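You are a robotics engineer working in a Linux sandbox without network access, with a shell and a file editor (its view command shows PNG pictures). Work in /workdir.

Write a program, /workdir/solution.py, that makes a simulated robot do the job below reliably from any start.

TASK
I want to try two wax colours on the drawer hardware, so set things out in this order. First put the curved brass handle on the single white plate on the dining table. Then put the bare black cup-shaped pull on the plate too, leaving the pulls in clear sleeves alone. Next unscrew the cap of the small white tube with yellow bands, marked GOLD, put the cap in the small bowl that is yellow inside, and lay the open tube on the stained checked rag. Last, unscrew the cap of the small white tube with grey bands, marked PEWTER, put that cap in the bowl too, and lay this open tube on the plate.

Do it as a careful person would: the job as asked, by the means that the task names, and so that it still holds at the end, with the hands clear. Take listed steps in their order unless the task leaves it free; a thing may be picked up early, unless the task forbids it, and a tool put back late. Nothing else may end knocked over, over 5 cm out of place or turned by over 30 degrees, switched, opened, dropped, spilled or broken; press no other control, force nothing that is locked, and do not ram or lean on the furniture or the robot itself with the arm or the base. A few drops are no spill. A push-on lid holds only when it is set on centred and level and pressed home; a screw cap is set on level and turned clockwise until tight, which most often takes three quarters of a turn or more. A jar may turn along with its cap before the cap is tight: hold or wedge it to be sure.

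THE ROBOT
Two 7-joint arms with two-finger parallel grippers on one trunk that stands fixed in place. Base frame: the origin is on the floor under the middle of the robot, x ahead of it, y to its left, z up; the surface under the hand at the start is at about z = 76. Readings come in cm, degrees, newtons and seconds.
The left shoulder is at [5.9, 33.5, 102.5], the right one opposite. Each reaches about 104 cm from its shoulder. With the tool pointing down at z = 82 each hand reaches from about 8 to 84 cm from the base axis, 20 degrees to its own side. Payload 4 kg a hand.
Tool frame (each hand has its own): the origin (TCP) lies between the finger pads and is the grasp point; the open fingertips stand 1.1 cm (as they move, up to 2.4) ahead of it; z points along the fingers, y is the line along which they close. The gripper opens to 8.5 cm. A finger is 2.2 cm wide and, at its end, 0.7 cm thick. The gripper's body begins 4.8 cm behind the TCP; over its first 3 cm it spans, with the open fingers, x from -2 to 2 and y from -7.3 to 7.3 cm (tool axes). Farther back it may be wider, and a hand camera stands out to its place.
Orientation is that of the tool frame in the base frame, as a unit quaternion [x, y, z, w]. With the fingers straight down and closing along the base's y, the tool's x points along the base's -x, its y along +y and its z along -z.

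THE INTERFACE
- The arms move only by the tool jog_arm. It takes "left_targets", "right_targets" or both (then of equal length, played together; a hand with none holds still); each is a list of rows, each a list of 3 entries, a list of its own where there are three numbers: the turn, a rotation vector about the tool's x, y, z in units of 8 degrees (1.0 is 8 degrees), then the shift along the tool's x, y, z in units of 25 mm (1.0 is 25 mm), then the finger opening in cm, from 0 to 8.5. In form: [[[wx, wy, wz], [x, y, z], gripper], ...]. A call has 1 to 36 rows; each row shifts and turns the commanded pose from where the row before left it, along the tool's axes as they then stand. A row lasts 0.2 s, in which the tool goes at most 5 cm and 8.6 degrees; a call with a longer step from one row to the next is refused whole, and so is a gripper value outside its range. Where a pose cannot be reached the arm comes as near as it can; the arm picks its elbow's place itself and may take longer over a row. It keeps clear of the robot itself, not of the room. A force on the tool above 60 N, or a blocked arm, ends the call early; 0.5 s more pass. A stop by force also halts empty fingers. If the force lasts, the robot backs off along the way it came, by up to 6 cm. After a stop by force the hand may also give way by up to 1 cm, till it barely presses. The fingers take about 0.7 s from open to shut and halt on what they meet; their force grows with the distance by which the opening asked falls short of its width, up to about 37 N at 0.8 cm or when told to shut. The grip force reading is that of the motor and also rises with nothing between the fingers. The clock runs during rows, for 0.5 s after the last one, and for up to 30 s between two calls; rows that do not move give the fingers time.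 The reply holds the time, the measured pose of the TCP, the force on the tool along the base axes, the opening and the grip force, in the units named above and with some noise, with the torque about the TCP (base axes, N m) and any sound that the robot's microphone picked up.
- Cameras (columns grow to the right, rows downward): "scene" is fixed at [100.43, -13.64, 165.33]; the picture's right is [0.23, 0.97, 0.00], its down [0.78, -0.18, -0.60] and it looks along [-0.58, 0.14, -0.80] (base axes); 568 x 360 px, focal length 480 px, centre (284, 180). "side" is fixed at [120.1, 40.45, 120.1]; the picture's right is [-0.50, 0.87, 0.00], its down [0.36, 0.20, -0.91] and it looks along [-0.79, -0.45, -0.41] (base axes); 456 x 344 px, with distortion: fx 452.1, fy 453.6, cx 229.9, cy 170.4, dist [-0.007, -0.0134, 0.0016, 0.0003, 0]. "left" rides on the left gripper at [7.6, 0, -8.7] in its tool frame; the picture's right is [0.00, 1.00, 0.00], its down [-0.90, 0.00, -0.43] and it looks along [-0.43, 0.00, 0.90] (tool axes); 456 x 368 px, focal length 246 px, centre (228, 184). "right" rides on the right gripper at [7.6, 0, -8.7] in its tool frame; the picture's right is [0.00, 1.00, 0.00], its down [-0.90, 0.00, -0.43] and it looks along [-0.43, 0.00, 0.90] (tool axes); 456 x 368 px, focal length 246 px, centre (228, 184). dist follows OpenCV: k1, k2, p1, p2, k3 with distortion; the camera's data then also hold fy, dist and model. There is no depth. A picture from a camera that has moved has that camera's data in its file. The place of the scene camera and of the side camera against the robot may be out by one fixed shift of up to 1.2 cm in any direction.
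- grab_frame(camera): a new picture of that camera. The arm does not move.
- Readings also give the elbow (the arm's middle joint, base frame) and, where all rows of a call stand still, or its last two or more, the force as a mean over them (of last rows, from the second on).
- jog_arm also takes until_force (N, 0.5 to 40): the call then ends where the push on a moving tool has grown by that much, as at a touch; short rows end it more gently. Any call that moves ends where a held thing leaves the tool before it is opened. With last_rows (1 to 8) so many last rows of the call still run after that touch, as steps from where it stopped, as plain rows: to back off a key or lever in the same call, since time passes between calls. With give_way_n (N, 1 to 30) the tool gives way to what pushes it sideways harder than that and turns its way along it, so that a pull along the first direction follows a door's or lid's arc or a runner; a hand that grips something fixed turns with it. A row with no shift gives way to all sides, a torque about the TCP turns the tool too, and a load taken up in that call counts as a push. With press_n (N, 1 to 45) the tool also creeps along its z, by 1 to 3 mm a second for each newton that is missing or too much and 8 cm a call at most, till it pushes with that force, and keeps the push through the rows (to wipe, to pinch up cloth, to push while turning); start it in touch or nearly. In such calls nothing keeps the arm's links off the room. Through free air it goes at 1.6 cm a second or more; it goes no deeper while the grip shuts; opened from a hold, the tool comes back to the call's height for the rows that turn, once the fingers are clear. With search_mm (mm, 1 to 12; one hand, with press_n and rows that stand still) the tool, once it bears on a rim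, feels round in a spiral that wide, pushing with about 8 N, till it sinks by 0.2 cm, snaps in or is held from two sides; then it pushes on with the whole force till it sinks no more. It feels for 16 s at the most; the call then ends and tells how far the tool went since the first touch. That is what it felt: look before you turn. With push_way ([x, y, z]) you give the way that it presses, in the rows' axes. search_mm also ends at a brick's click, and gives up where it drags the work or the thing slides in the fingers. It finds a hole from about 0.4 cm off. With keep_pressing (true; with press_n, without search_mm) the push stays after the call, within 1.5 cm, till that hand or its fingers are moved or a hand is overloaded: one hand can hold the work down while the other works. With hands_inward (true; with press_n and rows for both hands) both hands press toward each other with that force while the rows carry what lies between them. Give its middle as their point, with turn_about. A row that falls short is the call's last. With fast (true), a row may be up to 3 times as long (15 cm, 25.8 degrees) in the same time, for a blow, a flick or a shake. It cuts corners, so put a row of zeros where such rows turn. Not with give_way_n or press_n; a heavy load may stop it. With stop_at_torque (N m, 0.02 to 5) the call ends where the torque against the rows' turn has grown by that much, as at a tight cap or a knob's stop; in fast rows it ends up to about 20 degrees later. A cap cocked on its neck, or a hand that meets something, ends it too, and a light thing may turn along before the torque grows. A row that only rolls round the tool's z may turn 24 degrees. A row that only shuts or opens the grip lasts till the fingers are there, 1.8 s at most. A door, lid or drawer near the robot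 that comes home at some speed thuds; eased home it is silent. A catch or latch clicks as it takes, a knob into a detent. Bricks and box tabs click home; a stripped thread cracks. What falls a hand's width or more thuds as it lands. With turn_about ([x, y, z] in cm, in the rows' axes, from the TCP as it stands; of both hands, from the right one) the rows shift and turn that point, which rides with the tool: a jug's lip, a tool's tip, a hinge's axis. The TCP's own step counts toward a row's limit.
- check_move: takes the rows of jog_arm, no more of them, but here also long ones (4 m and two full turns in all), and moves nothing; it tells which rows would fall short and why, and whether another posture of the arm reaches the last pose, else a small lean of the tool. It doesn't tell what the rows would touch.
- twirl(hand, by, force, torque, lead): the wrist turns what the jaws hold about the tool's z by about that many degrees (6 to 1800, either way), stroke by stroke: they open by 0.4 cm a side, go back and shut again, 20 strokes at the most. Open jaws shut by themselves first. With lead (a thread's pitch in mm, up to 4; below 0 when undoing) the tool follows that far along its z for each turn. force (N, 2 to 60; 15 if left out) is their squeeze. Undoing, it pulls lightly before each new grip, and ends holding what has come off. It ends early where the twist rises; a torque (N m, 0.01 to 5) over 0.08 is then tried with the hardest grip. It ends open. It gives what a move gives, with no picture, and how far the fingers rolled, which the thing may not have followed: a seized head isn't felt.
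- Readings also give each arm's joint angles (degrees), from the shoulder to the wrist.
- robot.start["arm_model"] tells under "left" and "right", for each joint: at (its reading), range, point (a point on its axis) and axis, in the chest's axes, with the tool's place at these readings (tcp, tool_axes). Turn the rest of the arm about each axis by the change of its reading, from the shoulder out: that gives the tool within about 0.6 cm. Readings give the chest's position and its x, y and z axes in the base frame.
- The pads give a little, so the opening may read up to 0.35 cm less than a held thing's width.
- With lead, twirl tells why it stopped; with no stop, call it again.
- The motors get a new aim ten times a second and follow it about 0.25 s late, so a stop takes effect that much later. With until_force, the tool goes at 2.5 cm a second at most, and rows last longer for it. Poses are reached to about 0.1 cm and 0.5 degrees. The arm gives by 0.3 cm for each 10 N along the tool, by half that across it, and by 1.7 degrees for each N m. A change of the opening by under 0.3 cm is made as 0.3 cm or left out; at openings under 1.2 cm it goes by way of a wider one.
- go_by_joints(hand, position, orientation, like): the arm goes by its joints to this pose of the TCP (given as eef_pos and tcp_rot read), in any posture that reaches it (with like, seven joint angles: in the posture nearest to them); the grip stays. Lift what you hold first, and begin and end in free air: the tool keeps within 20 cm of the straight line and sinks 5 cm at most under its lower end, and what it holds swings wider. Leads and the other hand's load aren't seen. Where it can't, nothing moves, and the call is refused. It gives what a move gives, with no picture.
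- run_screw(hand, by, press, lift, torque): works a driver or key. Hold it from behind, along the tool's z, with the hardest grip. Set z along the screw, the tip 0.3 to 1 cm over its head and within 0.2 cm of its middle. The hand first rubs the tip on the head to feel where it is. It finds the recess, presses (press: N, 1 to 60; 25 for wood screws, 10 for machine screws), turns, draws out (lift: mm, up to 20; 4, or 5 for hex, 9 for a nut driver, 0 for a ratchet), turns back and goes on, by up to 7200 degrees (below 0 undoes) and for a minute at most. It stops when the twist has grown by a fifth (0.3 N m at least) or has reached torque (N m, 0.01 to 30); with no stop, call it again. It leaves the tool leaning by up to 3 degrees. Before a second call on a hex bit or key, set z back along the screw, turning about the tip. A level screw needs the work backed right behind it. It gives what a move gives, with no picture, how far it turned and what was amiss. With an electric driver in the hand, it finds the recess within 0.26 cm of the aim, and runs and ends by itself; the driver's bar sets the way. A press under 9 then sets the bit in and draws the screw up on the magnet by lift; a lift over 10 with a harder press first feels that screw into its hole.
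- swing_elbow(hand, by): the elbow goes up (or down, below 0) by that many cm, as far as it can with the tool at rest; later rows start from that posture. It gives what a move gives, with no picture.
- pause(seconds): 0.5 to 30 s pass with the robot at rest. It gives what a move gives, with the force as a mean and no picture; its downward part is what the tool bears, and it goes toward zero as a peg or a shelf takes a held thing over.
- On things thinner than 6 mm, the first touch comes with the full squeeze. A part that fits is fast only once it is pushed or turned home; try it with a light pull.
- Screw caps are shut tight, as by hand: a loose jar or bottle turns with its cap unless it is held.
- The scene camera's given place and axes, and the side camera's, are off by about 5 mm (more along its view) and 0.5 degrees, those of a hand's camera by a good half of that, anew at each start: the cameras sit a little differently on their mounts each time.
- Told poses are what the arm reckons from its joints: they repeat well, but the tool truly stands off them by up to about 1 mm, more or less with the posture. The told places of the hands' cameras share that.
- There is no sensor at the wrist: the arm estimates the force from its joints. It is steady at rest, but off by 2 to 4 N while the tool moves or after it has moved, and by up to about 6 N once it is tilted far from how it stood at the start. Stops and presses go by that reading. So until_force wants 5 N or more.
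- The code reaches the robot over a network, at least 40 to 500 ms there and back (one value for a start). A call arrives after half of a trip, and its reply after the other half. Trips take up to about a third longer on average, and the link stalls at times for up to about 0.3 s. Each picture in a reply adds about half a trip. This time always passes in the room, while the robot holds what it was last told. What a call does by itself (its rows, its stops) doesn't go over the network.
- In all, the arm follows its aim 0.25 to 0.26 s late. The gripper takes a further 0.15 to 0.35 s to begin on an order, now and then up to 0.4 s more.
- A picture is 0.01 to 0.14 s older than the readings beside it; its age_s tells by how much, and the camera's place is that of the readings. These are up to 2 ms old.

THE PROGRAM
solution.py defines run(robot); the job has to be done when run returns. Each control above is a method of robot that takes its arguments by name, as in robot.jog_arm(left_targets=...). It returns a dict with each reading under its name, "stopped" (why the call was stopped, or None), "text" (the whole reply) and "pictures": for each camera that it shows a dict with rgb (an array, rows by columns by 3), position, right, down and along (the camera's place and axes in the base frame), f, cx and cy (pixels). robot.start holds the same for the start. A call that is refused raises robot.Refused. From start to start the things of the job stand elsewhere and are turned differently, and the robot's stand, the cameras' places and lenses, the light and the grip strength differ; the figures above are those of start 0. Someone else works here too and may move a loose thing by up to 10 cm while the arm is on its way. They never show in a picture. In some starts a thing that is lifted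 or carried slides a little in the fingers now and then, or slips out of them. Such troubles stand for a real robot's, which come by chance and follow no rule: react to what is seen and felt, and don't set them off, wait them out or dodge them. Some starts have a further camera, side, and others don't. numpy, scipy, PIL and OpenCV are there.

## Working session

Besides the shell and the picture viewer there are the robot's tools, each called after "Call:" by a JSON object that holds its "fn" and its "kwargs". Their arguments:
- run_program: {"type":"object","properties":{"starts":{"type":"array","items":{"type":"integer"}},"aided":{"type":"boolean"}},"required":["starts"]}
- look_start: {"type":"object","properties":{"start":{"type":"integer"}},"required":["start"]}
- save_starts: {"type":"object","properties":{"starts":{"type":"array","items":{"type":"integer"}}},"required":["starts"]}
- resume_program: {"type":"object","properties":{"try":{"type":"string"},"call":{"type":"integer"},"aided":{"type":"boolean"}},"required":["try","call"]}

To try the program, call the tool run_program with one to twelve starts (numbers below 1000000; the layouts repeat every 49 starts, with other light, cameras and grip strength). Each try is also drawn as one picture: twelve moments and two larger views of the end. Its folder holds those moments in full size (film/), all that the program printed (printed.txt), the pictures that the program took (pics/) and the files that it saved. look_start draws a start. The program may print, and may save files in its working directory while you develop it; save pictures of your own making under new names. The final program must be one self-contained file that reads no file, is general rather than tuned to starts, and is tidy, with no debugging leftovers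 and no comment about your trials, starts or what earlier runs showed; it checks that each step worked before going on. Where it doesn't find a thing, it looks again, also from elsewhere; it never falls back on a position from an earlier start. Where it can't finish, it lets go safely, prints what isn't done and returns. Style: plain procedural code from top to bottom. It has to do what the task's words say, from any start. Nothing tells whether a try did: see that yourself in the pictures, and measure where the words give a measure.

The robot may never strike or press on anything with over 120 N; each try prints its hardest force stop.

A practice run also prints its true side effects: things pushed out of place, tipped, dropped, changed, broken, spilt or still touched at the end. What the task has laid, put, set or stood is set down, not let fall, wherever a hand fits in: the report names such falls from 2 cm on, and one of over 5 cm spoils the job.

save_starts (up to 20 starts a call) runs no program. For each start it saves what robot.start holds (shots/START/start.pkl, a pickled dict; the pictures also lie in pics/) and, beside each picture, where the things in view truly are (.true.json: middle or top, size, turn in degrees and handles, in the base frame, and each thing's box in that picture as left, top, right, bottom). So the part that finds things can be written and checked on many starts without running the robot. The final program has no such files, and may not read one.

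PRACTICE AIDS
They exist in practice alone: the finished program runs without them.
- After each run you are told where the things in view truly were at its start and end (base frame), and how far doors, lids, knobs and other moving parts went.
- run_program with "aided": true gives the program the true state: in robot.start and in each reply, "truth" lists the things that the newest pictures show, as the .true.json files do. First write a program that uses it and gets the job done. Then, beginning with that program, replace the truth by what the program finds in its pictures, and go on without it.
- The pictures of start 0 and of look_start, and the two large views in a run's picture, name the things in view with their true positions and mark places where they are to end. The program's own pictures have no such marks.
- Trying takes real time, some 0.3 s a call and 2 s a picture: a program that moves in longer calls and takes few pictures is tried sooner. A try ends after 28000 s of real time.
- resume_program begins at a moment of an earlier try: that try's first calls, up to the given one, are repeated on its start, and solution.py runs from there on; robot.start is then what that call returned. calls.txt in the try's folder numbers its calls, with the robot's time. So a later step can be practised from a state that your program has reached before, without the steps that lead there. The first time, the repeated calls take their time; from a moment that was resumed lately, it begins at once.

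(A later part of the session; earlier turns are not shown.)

```bash
cd /workdir/dev; wc -l p1_motion.py p2_vision.py p3_task.py dev_log.py; cat p1_motion.py
```

```text
  213 p1_motion.py
  272 p2_vision.py
  374 p3_task.py
   40 dev_log.py
  899 total
"""Sets out a handle, a cup pull and two opened wax tubes. Units: cm, degrees, newtons."""
import itertools

import cv2
import numpy as np
from scipy import ndimage
from scipy.spatial.transform import Rotation

TABLE = 76.0
CARRY = TABLE + 8.5  # TCP height at which the fingers clear everything on the table
UP = np.array([0.0, 0.0, 1.0])

SIDE = {"left": 1, "right": -1}
OTHER = {"left": "right", "right": "left"}
SHOULDER = {hand: np.array([5.9, 33.5 * side, 102.5]) for hand, side in SIDE.items()}
PARK = {hand: np.array([42.0, 36.0 * side, 102.0]) for hand, side in SIDE.items()}
UPPER_ARM, FOREARM, WRIST = 42.1, 31.4, 30.95
OPEN = 8.5

state = {}


# ---------------------------------------------------------------- geometry

def wrap(angle):
    return (angle + 180) % 360 - 180


def heading(angle):
    return np.array([np.cos(np.radians(angle)), np.sin(np.radians(angle)), 0.0])


def bearing(vector):
    return np.degrees(np.arctan2(vector[1], vector[0]))


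def level(point, z):
    return np.array([point[0], point[1], z], float)


def apart(a, b):
    return np.hypot(a[0] - b[0], a[1] - b[1])


def turn(vector):
    return Rotation.from_rotvec(vector, degrees=True).as_matrix()


def orientation(yaw, lean=(0, 0, 0)):
    """Tool axes with the camera looking toward yaw and the fingers leaning from plumb by the vector lean."""
    return turn(np.cross(lean, UP)) @ turn(yaw * UP) @ np.diag([-1.0, 1.0, -1.0])


def yaw_and_lean(axes):
    lean = np.degrees(np.arccos(np.clip(-axes[2, 2], -1, 1))) * heading(bearing(axes[:, 2]))
    return bearing(-turn(np.cross(UP, lean)) @ axes[:, 0]), lean


def fingertip(gap):
    """How far the fingertips stand ahead of the TCP."""
    return np.interp(gap, [2.0, 4.0, 6.0, 7.5, 8.5], [2.38, 2.22, 1.88, 1.47, 1.07])


def lowest_tcp(axes, opening, floor):
    """The TCP height at which the fingers just clear the floor all the way while they shut."""
    gaps = np.linspace(1.0, opening, 8)
    x, y, z = np.abs(axes[2])
    return floor + np.max(1.1 * x + (gaps / 2 + 0.7) * y + fingertip(gaps) * z)


def posture(hand, point, axes):
    """With the elbow up: the arm's stretch and bearing, the wrist's bend, and its roll from the stop."""
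    span = point - WRIST * axes[:, 2] - SHOULDER[hand]
    stretch = np.linalg.norm(span)
    corner = (stretch ** 2 + FOREARM ** 2 - UPPER_ARM ** 2) / (2 * stretch * FOREARM)
    slope = np.arcsin(span[2] / stretch) - np.arccos(np.clip(corner, -1, 1))
    forearm = heading(bearing(span)) * np.cos(slope) + UP * np.sin(slope)
    hinge = np.cross(forearm, axes[:, 2]) @ axes
    roll = SIDE[hand] * np.degrees(np.arctan2(-hinge[0], hinge[1])) % 360
    return stretch, bearing(span), np.degrees(np.arccos(forearm @ axes[:, 2])), roll


def reachable(hand, point, axes):
    stretch, _, bend, roll = posture(hand, point, axes)
    return 26 < stretch < 72.3 and 15 < bend < 112 and 18 < roll < 342


# ---------------------------------------------------------------- moving

def reading(hand, name):
    return state["reply"][f"{hand}_{name}"]


def pose(hand):
    return np.array(reading(hand, "eef_pos"), float), Rotation.from_quat(reading(hand, "tcp_rot")).as_matrix()


def wrist_roll(hand):
    return 180 - reading(hand, "joint angles")[6]


def roll_needed(hand, point, axes):
    return abs(posture(hand, point, axes)[3] - wrist_roll(hand))


def jog(hand, steps, opening=None, **stops):
    """Plays (turn, shift) steps in tool axes, easing the fingers to opening. Returns why it stopped, or None."""
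    before = state["opening"][hand]
    state["opening"][hand] = before if opening is None else opening
    gaps = np.linspace(before, state["opening"][hand], len(steps) + 1)[1:]
    rows = [[[float(v) / 8 for v in spin], [float(v) / 2.5 for v in shift], float(gap)]
            for (spin, shift), gap in zip(steps, gaps)]
    for first in range(0, len(rows), 36):
        state["reply"] = state["robot"].jog_arm(**{f"{hand}_targets": rows[first:first + 36]}, **stops)
        if state["reply"]["stopped"]:
            break
    return state["reply"]["stopped"]


def grip(hand, opening):
    state["opening"][hand] = opening
    jog(hand, [((0, 0, 0), (0, 0, 0))] * 3)
    return reading(hand, "finger_gap")


def holds(hand):
    return reading(hand, "finger_gap") > max(0.25, state["opening"][hand] + 0.07) and reading(hand, "grip_force") > 0.7


def move(hand, point, axes=None, step=3.5, **options):
    """Goes in a straight line, turning the way round that keeps the wrist off its stop."""
    here, now = pose(hand)
    axes = now if axes is None else axes
    yaw0, lean0 = yaw_and_lean(now)
    yaw1, lean1 = yaw_and_lean(axes)
    _, arm1, _, roll1 = posture(hand, point, axes)
    expected = arm1 - posture(hand, here, now)[1] + SIDE[hand] * (roll1 - wrist_roll(hand))
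    swing = wrap(yaw1 - yaw0)
    if abs(swing) > 3:
        swing = expected + wrap(swing - expected)
    count = int(max(np.linalg.norm(point - here) / step, (abs(swing) + np.linalg.norm(lean1 - lean0)) / 8.3)) + 1
    steps = []
    for part in np.arange(1, count + 1) / count:
        then = orientation(yaw0 + part * swing, lean0 + part * (lean1 - lean0))
        steps.append((Rotation.from_matrix(now.T @ then).as_rotvec(degrees=True), now.T @ (point - here) / count))
        now = then
    stopped = jog(hand, steps, **options)
    if stopped and "left the tool" in stopped:
        return move(hand, point, axes, step, **options)
    return stopped


def roll_hand(hand, angle, ahead=0.0):
    count = int(abs(angle) / (8.5 if ahead else 20)) + 1
    return jog(hand, [((0, 0, angle / count), (0, 0, ahead / count))] * count)


def rise(hand, z=CARRY):
    here, _ = pose(hand)
    if here[2] < z - 0.3:
        move(hand, level(here, z), step=2.0)


def go_elbow_up(hand, point, axes):
    _, arm, bend, roll = posture(hand, point, axes)
    try:
        state["reply"] = state["robot"].go_by_joints(
            hand=hand, position=point.tolist(), orientation=Rotation.from_matrix(axes).as_quat().tolist(),
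            like=[float(angle) for angle in (-SIDE[hand] * arm, 20, 0, 160 - bend, 0, bend, 180 - roll)])
    except state["robot"].Refused:
        state["reply"] = state["robot"].swing_elbow(hand=hand, by=20)


def untwist(hand):
    """Brings an arm that is twisted at the shoulder into the plain elbow-up posture."""
    if abs(reading(hand, "joint angles")[2]) >= 80:
        rise(hand, PARK[hand][2])
        go_elbow_up(hand, *pose(hand))


def park(hand, y=0.0):
    """Sends the hand to its own side, at least as far as y. With a load it stays low and goes no farther."""
    point = PARK[hand].copy()
    point[1:] = (y, CARRY) if holds(hand) else (SIDE[hand] * max(SIDE[hand] * y, abs(point[1])), point[2])
    rise(hand)
    move(hand, point, orientation(bearing(point - SHOULDER[hand]) + SIDE[hand] * np.clip(wrist_roll(hand), 40, 320)))


def travel(hand, point, axes):
    """Goes through free air, first sending the other hand out of the way."""
    if SIDE[hand] * (point[1] - pose(OTHER[hand])[0][1]) < 26:
        park(OTHER[hand], point[1] - SIDE[hand] * 32)
    rise(hand)
    for attempt in range(3):
        if attempt:
            rise(hand, CARRY + 7)
            go_elbow_up(hand, level(point, max(point[2], CARRY + 7)), axes)
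        move(hand, point, axes)
        here, now = pose(hand)
        if np.linalg.norm(here - point) < 1.0 and np.trace(now.T @ axes) > 2.99:
            return
    raise RuntimeError(f"the {hand} hand cannot get to {np.round(point)}")


def stance(hand, spot, yaws, offsets):
    """The most upright axes, facing one of yaws, with which the hand can have spot at each offset in its tool frame."""
    outward = heading(bearing(spot - SHOULDER[hand]))
    for lean in sorted(range(-24, 45, 4), key=abs):
        options = [orientation(yaw, lean * outward) for yaw in yaws]
        options = [axes for axes in options if all(reachable(hand, spot - axes @ offset, axes) for offset in offsets)]
        if options:
            return min(options, key=lambda axes: roll_needed(hand, spot - axes @ offsets[0], axes))
    raise RuntimeError(f"the {hand} hand cannot reach {np.round(spot)}")
```

```bash
cd /workdir/dev; cat p2_vision.py
```

```text
# ---------------------------------------------------------------- seeing

def chain(*discs):
    return np.concatenate([np.linspace(a, b, 8) for a, b in zip(discs, discs[1:])])


def mirrored(discs):
    return np.concatenate([discs, np.multiply(discs, (1, -1, 1, 1))])


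TUBES = ("gold", "pewter")
HANDLE = mirrored(chain(*[(x, y, 0.55, 0.58) for x, y in
                          ((0, 0), (-0.08, 1.5), (-0.38, 3.0), (-0.93, 4.4), (-1.88, 5.05), (-3.25, 5.05))]))
PULL = np.array([(-1.7 + 3.4 * np.cos(a) * np.cos(b), 4.5 * np.sin(a), 2.25 * np.cos(a) * np.sin(b), 0.33)
                 for a in np.linspace(-1.57, 1.57, 33) for b in np.linspace(0, 1.57, 12)])
TUBE = mirrored(chain((-3.6, 0, 0.3, 0.3), (-3.6, 1.1, 0.3, 0.3), (-3.1, 0.65, 0.4, 0.72), (1.9, 0, 1.0, 0.97),
                      (3.0, 0, 1.1, 0.65), (3.75, 0, 1.2, 0.78)))
# For each thing: its colour map, its shape as discs (x, y, height, radius), and the band compared along its outline.
LOOKS = {"handle": ("brass", HANDLE, 0.9), "pull": ("black", PULL, 1.2), "gold": ("white", TUBE, 0.8),
         "pewter": ("white", TUBE, 0.8), "plate": ("pale", np.array([(0, 0, 1.9, 8.5)]), 1.3),
         "bowl": ("yellow", np.array([(0, 0, 4.5, 5.5)]), 2.5), "cap": ("white", np.array([(0, 0, 0.8, 0.85)]), 0.7),
         "rag": ("pale", chain((-5.5, 0, 0.4, 4.2), (5.5, 0, 0.4, 4.2)), 4.0)}
# The contrast along its outline, and the share of that in view, from which a thing counts as seen.
ENOUGH = {"handle": (0.4, 0.85), "pull": (0.55, 0.85), "gold": (0.52, 0.85), "pewter": (0.52, 0.85),
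          "plate": (0.35, 0.4), "bowl": (0.5, 0.35), "cap": (0.55, 0.95), "rag": (0.45, 0.4)}
FOOTPRINT = [(-3.2, 0, 1.2), (-1.4, 0, 1.2), (0, 1.1, 1.1), (0, -1.1, 1.1), (2.6, 0, 0.9)]  # held tube and fingers
MIDDLE = np.array([48.0, -9.0, TABLE])  # both hands reach here with ease
SWEEP = [level((x, y), TABLE) for x in range(32, 85, 13) for y in range(-54, 21, 24) if x - y < 110]


def ramp(value, zero, one):
    return np.clip((value - zero) / (one - zero), 0, 1)


def sample(image, picture, points):
    """The image's values where the picture shows these points, NaN outside it."""
    rays = points - picture["position"]
    depth = np.maximum(rays @ picture["along"], 0.01) / picture["f"]
    rows = picture["cy"] - 0.5 + rays @ picture["down"] / depth
    columns = picture["cx"] - 0.5 + rays @ picture["right"] / depth
    return ndimage.map_coordinates(image, [rows, columns], order=1, cval=np.nan)


def behind_fingers(picture, points):
    eye = (picture["position"] - picture["tcp"]) @ picture["axes"]
    rays = (points - picture["position"]) @ picture["axes"]
    hit = eye + rays * ((1.1 - eye[0]) / np.minimum(rays[..., :1], -0.001))
    beside = np.abs(hit[..., 1]) > 0.75 * picture["gap"] / 2 - 0.1
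    return (hit[..., 2] < fingertip(picture["gap"]) + 0.3) & (beside | (hit[..., 2] < -3.4) | (picture["gap"] < 7))


def camera_offset(picture):
    """How far the camera sits from its told place, from the bright edges of the open finger pads."""
    sides = [((1.1, y, z), (0, out, 0)) for y, out in ((4.38, -0.07), (5.01, 0.07)) for z in np.linspace(-2.25, 0.9, 8)]
    ends = [((1.1, y, z), (0, 0, out)) for z, out in ((-2.45, -0.07), (1.1, 0.1)) for y in np.linspace(4.5, 4.9, 5)]
    edges, outward = np.moveaxis(np.concatenate([np.array(sides + ends) * (1, side, 1) for side in (1, -1)]), 1, 0)
    offset = np.zeros(3)
    for step, count in ((0.1, 10), (0.025, 4)):
        offsets = offset + step * np.array(list(itertools.product(range(-count, count + 1), repeat=3)))
        inside, outside = (sample(picture["grey"], picture, picture["tcp"] + (points - offsets[:, None]) @ picture["axes"].T)
                           for points in (edges - outward, edges + outward))
        contrast = np.clip(inside - outside, 0, None).mean(1)
        offset = offsets[np.argmax(contrast)]
    return offset if contrast.max() > 15 else np.zeros(3)


def white_balance(picture):
    """The gains that take the camera's colour cast out, from the bluish grey inner faces of the open fingers."""
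    faces = np.array(list(itertools.product(np.linspace(-0.6, 0.6, 7), (-4.38, 4.38), np.linspace(-2, 0.6, 12))))
    points = picture["tcp"] + faces @ picture["axes"].T
    gains = np.divide((0.94, 1.0, 1.03), [np.median(sample(np.float32(channel), picture, points)) + 1
                                          for channel in cv2.split(picture["rgb"])])
    return gains / gains.min()


def develop(camera, picture):
    """Adds maps of how well each pixel has the colour of each kind of thing, and the pose of the camera's hand."""
    balanced = np.float32(np.minimum(picture["rgb"] * state["gains"].get(camera, 1.0), 255))
    red, green, blue = cv2.split(cv2.GaussianBlur(balanced, (0, 0), 0.7))
    dim, light, bright = np.percentile(green, [25, 95, 99.7])
    white = ramp((green - dim) / (max(bright, 160) - dim), 0.3, 0.55)
    yellowness = (green - blue) / np.sqrt(green + 10)
    redness = cv2.GaussianBlur(np.log((red + 10) / ((green + blue) / 2 + 10)), (0, 0), 1.0)
    brass = ramp(yellowness, 1.7, 2.8)
    dark = ramp(green / max(light, 1), 0.48, 0.36) * (1 - brass)
    picture = dict(picture, grey=green, yellowness=yellowness, redness=redness, white=white, brass=brass, dark=dark,
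                   pale=white * (1 - brass), china=1 - dark - brass, yellow=ramp(yellowness, 4.0, 5.5),
                   black=ramp(redness, 0.13, 0.0), wood=ramp(redness, 0.03, 0.09) * (1 - brass),
                   orange=white * np.maximum(red - 2 * green + blue, 0))
    if camera in SIDE:
        tcp, axes = pose(camera)
        picture.update(position=picture["position"] + axes @ state["offset"].get(camera, np.zeros(3)),
                       tcp=tcp, axes=axes, gap=reading(camera, "finger_gap"))
    return picture


def table_grid(centre, half, z, scale):
    steps = np.arange(-round(half * scale), round(half * scale) + 1) / scale
    return level(centre, z) + np.stack(np.meshgrid(steps, steps, [0.0], indexing="ij"), -1)[:, :, 0]


def top_view(picture, colour, points):
    return np.where("tcp" in picture and behind_fingers(picture, points), np.nan, sample(picture[colour], picture, points))


def extent(name):
    _, discs, band = LOOKS[name]
    return np.max(np.hypot(discs[:, 0], discs[:, 1]) + discs[:, 3]) + band + 0.3


def outline(name, picture, centre, angle, scale):
    """Masks of the bands just inside and outside the outline that the thing, lying there, has in a top view."""
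    _, discs, band = LOOKS[name]
    eye = picture["position"] - level(centre, TABLE)
    zoom = (eye[2] - discs[:, 2].mean()) / (eye[2] - discs[:, 2:3])
    middles = eye + (discs[:, :3] @ turn(angle * UP).T - eye) * zoom
    half = round(extent(name) * scale)
    mask = np.zeros((6 * half + 3,) * 2, np.uint8)
    for (x, y, _), radius in zip((48 * (middles * scale + half) + 16).astype(int).tolist(),
                                 (48 * discs[:, 3] * zoom[:, 0] * scale - 8).astype(int).tolist()):
        cv2.circle(mask, (y, x), radius, 255, -1, shift=4)
    mask = cv2.resize(mask, (2 * half + 1,) * 2, interpolation=cv2.INTER_AREA)
    brush = cv2.getStructuringElement(cv2.MORPH_ELLIPSE, (2 * round(band * scale) + 1,) * 2)
    return np.float32(mask - cv2.erode(mask, brush)), np.float32(cv2.dilate(mask, brush) - mask)


def match(name, picture, centre, half, scale, angles):
    """For each point of a grid round centre: how well the thing's outline fits there at best, and at which angle."""
    colour, discs, _ = LOOKS[name]
    points = table_grid(centre, half + extent(name), TABLE + discs[:, 2].mean(), scale)
    view = np.float32(np.nan_to_num(top_view(picture, colour, points), nan=0.5))
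    masks = [outline(name, picture, centre, angle, scale) for angle in angles]
    scores = [cv2.matchTemplate(view, inner / inner.sum() - outer / outer.sum(), cv2.TM_CCORR) for inner, outer in masks]
    edge = round(extent(name) * scale)
    return np.max(scores, 0), points[edge:-edge, edge:-edge], angles[np.argmax(scores, 0)]


def weakest_side(name, picture, point, angle):
    """The contrast along the worst half of a fitted outline, and the share of the outline that is in view."""
    points = table_grid(point, extent(name), point[2], 8)
    view = top_view(picture, LOOKS[name][0], points)
    inner, outer = outline(name, picture, point, angle, 8)
    shown = np.isfinite(view) & (inner + outer > 0)
    halves = [shown & ((points - points[inner > 0].mean(0)) @ heading(side) > 0) for side in range(0, 360, 30)]
    contrasts = [np.average(view[half], weights=inner[half]) - np.average(view[half], weights=outer[half])
                 for half in halves if min(inner[half].sum() / inner.sum(), outer[half].sum() / outer.sum()) > 0.2]
    return min(contrasts, default=0.0), outer[shown].sum() / outer.sum()


def sightings(name, picture, centre, half):
    """The fits (contrast, share in view, place, angle) of a thing's outline within half of centre, best first."""
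    turns = len(LOOKS[name][1]) > 1
    all_round = np.arange(0, 360 if turns else 1, 12)
    scores, points, _ = match(name, picture, centre, half, 2.5, all_round)
    peaks = (scores == ndimage.maximum_filter(scores, 15)) & (scores > 0.25)
    found = []
    for point in points[peaks][np.argsort(-scores[peaks])][:10]:
        angles = all_round
        for window, scale in ((1.6, 5), (0.6, 10)):
            fit = match(name, picture, point, window, scale, angles)
            _, point, angle = (part[np.unravel_index(np.argmax(fit[0]), fit[0].shape)] for part in fit)
            angles = np.unique(angle + turns * np.arange(-8, 9, 2))
        found.append((*weakest_side(name, picture, point, angle), level(point, TABLE), angle))
    return sorted(found, key=lambda sighting: -sighting[0] * sighting[1])


def bands(picture, colour, centre, angle):
    """How far a tube's bands stand out from its body in the given colour."""
    own = table_grid((0, 0), 3.6, 0, 10)[:-8, 29:44]
    own[..., 2] = np.interp(own[..., 0], [-3.9, 2.5], [0.35, 1.8])
    return np.ptp(np.nanpercentile(sample(picture[colour], picture, centre + own @ turn(angle * UP).T), [50, 99]))


def genuine(name, picture, centre, angle):
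    """Tells a thing from others that have a like outline."""
    middle = table_grid(centre, 1.0, TABLE + 1.2, 4)
    if name in TUBES:
        is_gold = bands(picture, "yellowness", centre, angle) > 1.3
        return is_gold == (name == "gold") and bands(picture, "orange", centre, angle) < 12
    if name == "pull":
        return np.median(sample(picture["grey"], picture, middle)) < 145
    if name == "rag":
        return np.median(sample(picture["redness"], picture, middle)) > -0.25 and apart(centre, locate("plate")[0]) > 11
    if name == "cap":
        return 1.3 < area(picture, "white", centre, 2.2, 0.8) < 4.0
    return True


def see(name, picture, near, half=12):
    """Returns and remembers the place and angle at which the picture shows the thing, or None."""
    fits = sightings(name, picture, near, half)
    if name == "pull":  # on the plate only its darkness sets it off
        fits += sightings(name, dict(picture, black=picture["dark"]), near, half)
    least_contrast, least_shown = ENOUGH[name]
    for contrast, shown, centre, angle in fits:
        if contrast > least_contrast and shown > least_shown and genuine(name, picture, centre, angle):
            state["places"][name] = centre, angle
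            return centre, angle


def area(picture, colour, centre, radius, height):
    """How many square cm of a colour lie within radius of centre."""
    points = table_grid(centre, radius, TABLE + height, 10)
    return np.nansum(top_view(picture, colour, points[apart(points.T, centre).T < radius])) / 100


def changed_area(before, after, centre):
    points = table_grid(centre, 3.5, TABLE + 1.0, 10)
    change = np.log((top_view(after, "grey", points) + 10) / (top_view(before, "grey", points) + 10))
    return np.sum(np.abs(change - np.nanmedian(change)) > 0.08) / 100


def clear_spot(picture, colour, centre, half, yaw):
    """The TCP place near centre where a held tube and the fingers have most room on ground of this colour."""
    points = table_grid(centre, half + 6, TABLE + 0.5, 5)
    free = ndimage.gaussian_filter(np.nan_to_num(top_view(picture, colour, points)), 1.0) > 0.5
    room = ndimage.distance_transform_edt(np.pad(free, 1))[1:-1, 1:-1] / 5
    margins = [ndimage.shift(room, 5 * (turn(yaw * UP) @ (x, y, 0))[:2], order=1) - radius for x, y, radius in FOOTPRINT]
    merit = np.minimum(np.min(margins, 0), half ** 2 / 30) - (apart(points.T, centre).T / half) ** 2
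    return level(points[np.unravel_index(np.argmax(merit), merit.shape)], TABLE)


def tube_tip(picture):
    """The end of the tube in the left hand, and its width there. Where it does not stand out: as it was grasped."""
    own = table_grid((4.6, 0), 2.5, 1.25, 25)
    grey = sample(picture["grey"], picture, picture["tcp"] + own @ picture["axes"].T)
    labels, _ = ndimage.label(ndimage.binary_opening(grey > np.percentile(grey, [40, 99]).mean(), iterations=3))
    tube = np.isin(labels, labels[:8, 40:61]) & (labels > 0)
    length = np.flatnonzero(tube.any(1)).max(initial=0)
    tip, width = (3.65, 0, 1.25), 1.5
    if 12 < length < 110 and not tube[:, [0, -1]].any():
        end = tube[length - 12:length + 1]
        tip, width = (0.91 * own[length, 0, 0], own[:13][end][:, 1].mean(), 1.25), end.sum(1).max() / 25
    return picture["tcp"] + picture["axes"] @ tip, width


def photo(camera):
    return develop(camera, state["robot"].grab_frame(camera=camera)["pictures"][camera])


def look_at(hand, spot, height, yaws):
    """Takes a picture that shows spot clear of the fingers, with the TCP about height above it."""
    offset = np.array([6.1 - 0.17 * height, 0, height])
    axes = stance(hand, spot, yaws, [offset])
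    if not holds(hand):
        state["opening"][hand] = OPEN
    travel(hand, spot - axes @ offset, axes)
    return photo(hand)


def search(name):
    """Looks all over the table, first where the thing was last seen and where the scene camera hints at it."""
    hints = [(fit[2], 8 - 6 * fit[0]) for fit in sightings(name, photo("scene"), MIDDLE, 55)[:2]] + [(MIDDLE, 20)]
    if name in state["places"]:
        hints.append((state["places"][name][0], -8))
    spots = sorted(SWEEP, key=lambda spot: min(apart(spot, hint) + doubt for hint, doubt in hints))
    for height, yaws in ((26, (0, 30, -30, 180)), (20, (90, -90))):
        for spot in spots:
            hand = max(SIDE, key=lambda hand: SIDE[hand] * spot[1] - 40 * holds(hand))
            place = see(name, look_at(hand, spot, height, yaws), spot, 30)
            if place:
                return place
    raise RuntimeError(f"the {name} is nowhere to be seen")


def locate(name):
    for picture in state["first_pictures"]:
        if name not in state["places"]:
            see(name, picture, picture["tcp"], 35)
    return state["places"].get(name) or search(name)
```

```bash
cd /workdir/dev; cat p3_task.py
```

```text
# ---------------------------------------------------------------- picking up and setting down

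# Where a thing can be pinched: (place in its own frame, direction of its length there, cost).
HOLDS = {
    "handle": [((0, 0), 90, 0), ((-0.38, 3.0), 107, 6), ((-0.38, -3.0), 73, 6), ((-1.0, 4.45), 132, 14),
               ((-1.0, -4.45), 48, 14), ((-2.6, 5.05), 180, 12), ((-2.6, -5.05), 0, 12)],
    "pull": [((0, 0), 90, 0)],
    "gold": [((0.8, 0), 0, 0)],
    "pewter": [((0.8, 0), 0, 0)],
    "cap": [((0, 0), 0, 0), ((0, 0), 90, 0)],
}
OPENING = {"handle": 3.0, "pull": 5.6, "gold": 4.2, "pewter": 4.2, "cap": 3.6}
SHUT = {"handle": 0.0, "pull": 0.0, "gold": 1.85, "pewter": 1.85, "cap": 0.0}


def plan_grasps(name, place, hands, flips=(0, 180)):
    """The reachable grasps (hand, TCP, axes) of a thing lying at place, best first."""
    centre, angle = place
    found = []
    for hand, (spot, along, cost), flip in itertools.product(hands, HOLDS[name], flips):
        target = centre + turn(angle * UP) @ level(spot, 0)
        yaw = angle + along + flip
        for pitch, bank in itertools.product(range(-32, 33, 4), range(-16, 17, 4)):
            axes = orientation(yaw, pitch * heading(yaw) + bank * heading(yaw + 90))
            z = lowest_tcp(axes, OPENING[name], centre[2] + 0.1)
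            point = level(target, centre[2] + 0.6) + axes[:, 2] * (z - centre[2] - 0.6) / axes[2, 2]
            if reachable(hand, point, axes) and reachable(hand, point - 7 * axes[:, 2], axes):
                effort = cost + abs(pitch) + 2 * abs(bank) + bank ** 2 / 6 + roll_needed(hand, point, axes) / 60
                found.append((effort + posture(hand, point, axes)[0] / 10, hand, point, axes))
    return [grasp[1:] for grasp in sorted(found, key=lambda grasp: grasp[0])]


def carried_to(grasp, place, goal):
    """The TCP and axes that bring a thing, grasped where it lay at place, to goal."""
    spin = turn((goal[1] - place[1]) * UP)
    return goal[0] + spin @ (grasp[1] - place[0]), spin @ grasp[2]


def pick_up(name, usable):
    """Hovers over a thing, looks again, and lifts it with the first grasp of usable(place). Returns that and the place."""
    place, misses = locate(name), 0
    for _ in range(10):
        if not usable(place):
            raise RuntimeError(f"the {name} is out of reach")
        hand, point, axes = usable(place)[0]
        state["opening"][hand] = OPEN
        travel(hand, point - 7 * axes[:, 2], axes)
        seen = see(name, photo(hand), place[0])
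        lined_up = seen and apart(seen[0], place[0]) < 2.0 and abs(wrap(seen[1] - place[1])) < 25
        place = seen or search(name)
        grasps = [grasp for grasp in usable(place) if grasp[0] == hand and grasp[2][:, 0] @ axes[:, 0] > 0.8]
        if not lined_up or not grasps:
            continue
        _, point, axes = grasps[0]
        state["opening"][hand] = OPENING[name]
        move(hand, point - 3.5 * axes[:, 2], axes, step=1.0)
        if move(hand, point, axes, step=0.5, until_force=8):
            move(hand, pose(hand)[0] + 0.2 * UP)
        if pose(hand)[0][2] < point[2] + 0.6 + 0.4 * misses:
            grip(hand, SHUT[name])
        move(hand, point - 6.5 * axes[:, 2], axes, step=1.5)
        if holds(hand):
            return grasps[0], place
        misses += 1
    raise RuntimeError(f"could not pick up the {name}")


def carry_to(hand, name, yaws):
    """Carries a load over the plate, bowl or rag, following it if it has been moved. Returns the picture from there."""
    for _ in range(4):
        centre = locate(name)[0]
        picture = look_at(hand, centre, 11, yaws())
        if not see(name, picture, centre):
            search(name)
        elif apart(locate(name)[0], centre) < 2.0:
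            return picture
    raise RuntimeError(f"could not get over the {name}")


def set_down(hand, point, axes, wider=1.2, slide=(0, 0, 0)):
    """Lowers the held thing till it touches or is at point, lets go and rises. Returns whether it was still held."""
    travel(hand, level(point, CARRY), axes)
    touched = move(hand, point + 3.0 * UP, axes, step=0.5, until_force=10)
    held = holds(hand)
    if held:
        if touched or move(hand, point, axes, step=0.3, until_force=5):
            move(hand, pose(hand)[0] + 0.12 * UP)
        opening = reading(hand, "finger_gap") + wider
        if np.any(slide):
            move(hand, pose(hand)[0] + slide, step=0.2, opening=opening)
        grip(hand, opening)
        move(hand, pose(hand)[0] - 3 * axes[:, 2], step=1.0)
    rise(hand)
    return held


def put_aside(hand, yaws):
    """Sets what the hand holds on bare table, where both hands reach it. Returns the spot."""
    picture = look_at(hand, MIDDLE, 11, yaws)
    yaw = yaw_and_lean(picture["axes"])[0]
    spot = clear_spot(picture, "wood", MIDDLE, 7, yaw)
    axes = stance(hand, spot, [yaw], [(0, 0, 2.45), (0, 0, 8.5)])
    set_down(hand, spot - 2.45 * axes[:, 2], axes, 1.5)
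    return spot


def let_go():
    """Parts the hands if they are together, and sets down whatever they hold."""
    if np.linalg.norm(pose("left")[0] - pose("right")[0]) < 8:
        hand = "right" if holds("left") else "left"
        grip(hand, 4.0)
        move(hand, pose(hand)[0] - 8 * pose(hand)[1][:, 2], step=1.5)
    for hand in SIDE:
        if holds(hand):
            put_aside(hand, (200, 170, 230))


# ---------------------------------------------------------------- the handle and the pull

def plate_pose(name, grasp, place, plate, side):
    """The TCP and axes that set a thing on the plate, on the given side of its middle and bulging outward."""
    if name == "handle":
        return carried_to(grasp, place, (level(plate + 6.1 * heading(side), TABLE + 1.0), side))
    edge = level(plate + 4.9 * heading(side), TABLE + 0.4)
    point, axes = carried_to(grasp, place, (edge, side))
    lean = np.interp(reading(grasp[0], "finger_gap"), [0.7, 1.05], [35, 25])
    tip = turn(np.cross((lean - yaw_and_lean(axes)[1] @ heading(side)) * heading(side), UP))
    return edge + tip @ (point - edge), tip @ axes


def put_on_plate(name, sides):
    """Sets the thing on the plate, on the first of sides that the hand can reach. Returns that side."""
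    def placing(grasp, place):
        for side in sides:
            point, axes = plate_pose(name, grasp, place, locate("plate")[0], side)
            if reachable(grasp[0], point, axes) and reachable(grasp[0], level(point, CARRY), axes):
                return side, point, axes

    def usable(place):
        return list(itertools.islice((grasp for grasp in plan_grasps(name, place, SIDE) if placing(grasp, place)), 40))

    colour, size = {"handle": ("brass", 6), "pull": ("dark", 10)}[name]
    locate("plate")
    for _ in range(5):
        grasp, place = pick_up(name, usable)
        hand, plan = grasp[0], placing(grasp, place)
        yaw = yaw_and_lean((plan or grasp)[2])[0]
        yaws = (yaw, yaw + 25, yaw - 25)
        carry_to(hand, "plate", lambda: yaws)
        plan = placing(grasp, place)
        if not plan:
            state["places"][name] = put_aside(hand, yaws), place[1]
            search(name)
            continue
        side, point, axes = plan
        release = (1.2,) if name == "handle" else (3.3, -1.4 * heading(side) + 0.4 * UP)
        if set_down(hand, point, axes, *release):
            picture = look_at(hand, locate("plate")[0], 17, yaws)
            plate = see("plate", picture, locate("plate")[0]) or locate("plate")
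            if area(picture, colour, plate[0], 8.0, 1.9) > size:
                return side
        search(name)
    raise RuntimeError(f"could not put the {name} on the plate")


# ---------------------------------------------------------------- the tubes

HOLDING = orientation(80, -33 * heading(80))  # the left hand, holding a tube out with its cap raised
TURNING = orientation(-100, 50 * heading(80)) @ turn([0, 0, 90])  # the right hand, in line with that tube
OUT = -TURNING[:, 2]
STROKE = 230


def take_tube(name):
    """Takes a tube in the left hand, cap toward the camera. If it lies too far off, the right hand fetches it first."""
    def usable(place):
        upright = [grasp for grasp in plan_grasps(name, place, ["left"], [180]) if grasp[2][2, 2] < -0.997]
        return upright + plan_grasps(name, place, ["right"])

    for _ in range(4):
        (hand, _, axes), place = pick_up(name, usable)
        if hand == "left":
            return
        skew = yaw_and_lean(axes)[0] - place[1]
        spot = put_aside(hand, [skew + angle for angle in (20, -10, 50)])
        state["places"][name] = spot, yaw_and_lean(pose(hand)[1])[0] - skew
    raise RuntimeError(f"could not bring the {name} tube into reach")


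def work_spot(name):
    """A place for the two hands to meet, over bare table."""
    radii = {"plate": 8.5, "bowl": 8.0, "rag": 10.0, "gold": 3.0, "pewter": 3.0}
    things = [(locate(other)[0], radius) for other, radius in radii.items() if other != name]
    spots = [level(MIDDLE + (x, y, 0), CARRY) for x in range(-4, 7, 2) for y in range(-7, 10, 2)]
    return max(spots, key=lambda spot: min(8.0, *(apart(spot, c) - r for c, r in things)) - apart(spot, MIDDLE) / 10)


def hold_lightly():
    """Regrips the tube with a force too small to press wax out of it."""
    width = reading("left", "finger_gap")
    opening = width - 0.22
    for attempt in range(5):
        grip("left", width + 0.5)
        gap = grip("left", max(opening, 0))
        force = reading("left", "grip_force")
        if force < 3.8:
            opening = min(opening - 0.04, gap - 0.2)
        elif force > 8.5 and attempt < 2:
            opening += 0.04
        else:
            return


def grip_cap():
    """Shuts the right hand on the cap, feeling by the width whether it is too deep or short of it."""
    for _ in range(4):
        gap = grip("right", 0)
        if 1.3 < gap < 1.62:
            return True
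        if not holds("left"):
            break
        grip("right", 3.6)
        roll_hand("right", 0, 0.5 if gap < 1.3 else -0.35)
    return False


def turn_flat():
    """While the right hand has the cap, turns the tube by a quarter, so that the left pads bear on its flat faces."""
    grip("left", 4.0)
    roll_hand("right", 90)
    move("left", pose("right")[0] - 5.45 * OUT - 1.0 * HOLDING[:, 2], HOLDING, step=1.0)
    grip("left", 0)
    return holds("left")


def draw_cap():
    """Pulls gently at the cap. Returns whether cap and tube have parted; if not, the left hand has the tube as before."""
    start = pose("right")[0]
    move("right", start + 2.0 * OUT, step=0.2, until_force=7)
    if holds("left") and (pose("right")[0] - start) @ OUT > 1.0:
        move("right", start + 2.0 * OUT + 2.0 * heading(-100))
        if tube_tip(photo("left"))[1] < 1.25 or holds("right"):
            return True
    for hand in SIDE:
        if not holds(hand):
            grip(hand, 4.0)
    move("right", start, step=0.5, until_force=8)
    grip("left", 0)
    return not holds("left")


def unscrew(name):
    """Works the cap off the tube in the left hand, stroke by stroke. Returns whether it came off."""
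    travel("left", work_spot(name) + 3 * heading(80), HOLDING)
    if not holds("left"):
        return False
    tip, width = tube_tip(photo("left"))
    state["places"]["cap"] = level(tip, TABLE), 0
    if width < 1.25 and state["strokes"][name] >= 2:
        return True
    state["opening"]["right"] = 4.0
    move("right", tip + 14 * OUT, TURNING)
    move("right", tip + 4.0 * OUT, TURNING)
    move("right", tip + 1.35 * OUT, TURNING, step=0.5, until_force=8)
    if not (grip_cap() and turn_flat()):
        return False
    for back in (90,) + (STROKE,) * 6:
        grip("right", 3.0)
        roll_hand("right", back)
        if not grip_cap():
            return False
        state["strokes"][name] += 1
        nearly_off = state["strokes"][name] >= 3
        if nearly_off:
            hold_lightly()
        roll_hand("right", -STROKE, -0.12)
        if nearly_off and draw_cap():
            return True
        if not holds("left"):
            return False
    raise RuntimeError(f"the cap of the {name} tube does not come off")


def open_tube(name):
    work_spot(name)
    for _ in range(5):
        take_tube(name)
        if unscrew(name):
            move("left", pose("left")[0] + 6 * heading(80))
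            return
        let_go()
        search(name)
    raise RuntimeError(f"could not open the {name} tube")


def put_cap_in_bowl(count):
    """Sets the cap beside those in the bowl, which is then to hold count caps."""
    for _ in range(4):
        yaws = [bearing(locate("bowl")[0] - SHOULDER["right"]) - 120]
        if holds("right"):
            carry_to("right", "bowl", lambda: yaws)
            spot = locate("bowl")[0] + 2.6 * (1.5 - count) * heading(yaws[0])
            axes = stance("right", spot, yaws, [(0, 0, 2.9), (0, 0, 8.5)])
            set_down("right", spot - 2.9 * axes[:, 2], axes, 0.9)
        picture = look_at("right", locate("bowl")[0], 13, yaws)
        bowl = see("bowl", picture, locate("bowl")[0]) or locate("bowl")
        if area(picture, "pale", bowl[0], 3.2, 1.6) > 1.7 * count - 0.8:
            return
        search("cap")
        pick_up("cap", lambda place: plan_grasps("cap", place, ["right"]))
    raise RuntimeError("could not put the cap in the bowl")


def lay_tube(name, where, direction):
    """Lays the open tube on the rag or the plate, along direction()."""
    for _ in range(4):
        if not holds("left"):
            search(name)
            take_tube(name)
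        before = carry_to("left", where, lambda: (direction(), direction() + 180))
        yaw, spot = yaw_and_lean(before["axes"])[0], locate(where)[0]
        if where == "plate":
            spot = clear_spot(before, "china", spot - 0.5 * heading(yaw), 3, yaw)
        depth = {"plate": 3.05, "rag": 3.2}[where]
        axes = stance("left", spot, [yaw], [(0, 0, depth), (0, 0, 8.5)]) @ turn([0, -7, 0])
        if set_down("left", spot + depth * UP, axes):
            after = look_at("left", locate(where)[0], 11, [yaw])
            if changed_area(before, after, spot) > 2.0:
                state["places"][name] = spot, yaw + 180
                return
    raise RuntimeError(f"could not lay the {name} tube on the {where}")


# ---------------------------------------------------------------- the job

def run(robot):
    state.update(robot=robot, reply=robot.start, places={}, offset={}, gains={},
                 opening={hand: OPEN for hand in SIDE}, strokes={name: 0 for name in TUBES})
    to_do = ["handle on the plate", "pull on the plate", "GOLD cap in the bowl", "open GOLD tube on the rag",
             "PEWTER cap in the bowl", "open PEWTER tube on the plate"]
    try:
        for hand in SIDE:
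            state["offset"][hand] = camera_offset(develop(hand, robot.start["pictures"][hand]))
            state["gains"][hand] = white_balance(develop(hand, robot.start["pictures"][hand]))
        state["first_pictures"] = [develop(hand, robot.start["pictures"][hand]) for hand in SIDE]
        for hand in SIDE:
            untwist(hand)

        side = put_on_plate("handle", sorted(range(-180, 180, 10), key=abs))
        to_do.pop(0)
        put_on_plate("pull", [side + 180 + angle for angle in (0, 8, -8, 16, -16)])
        to_do.pop(0)

        open_tube("gold")
        put_cap_in_bowl(1)
        to_do.pop(0)
        lay_tube("gold", "rag", lambda: locate("rag")[1])
        to_do.pop(0)

        open_tube("pewter")
        put_cap_in_bowl(2)
        to_do.pop(0)
        lay_tube("pewter", "plate", lambda: side + 90)
        to_do.pop(0)
    except (RuntimeError, robot.Refused) as trouble:
        print(f"Stopped: {trouble}. Not done: {', '.join(to_do)}.")
    try:
        let_go()
        for hand in SIDE:
            park(hand)
    except (RuntimeError, robot.Refused) as trouble:
        print(f"The hands are not clear: {trouble}.")
```

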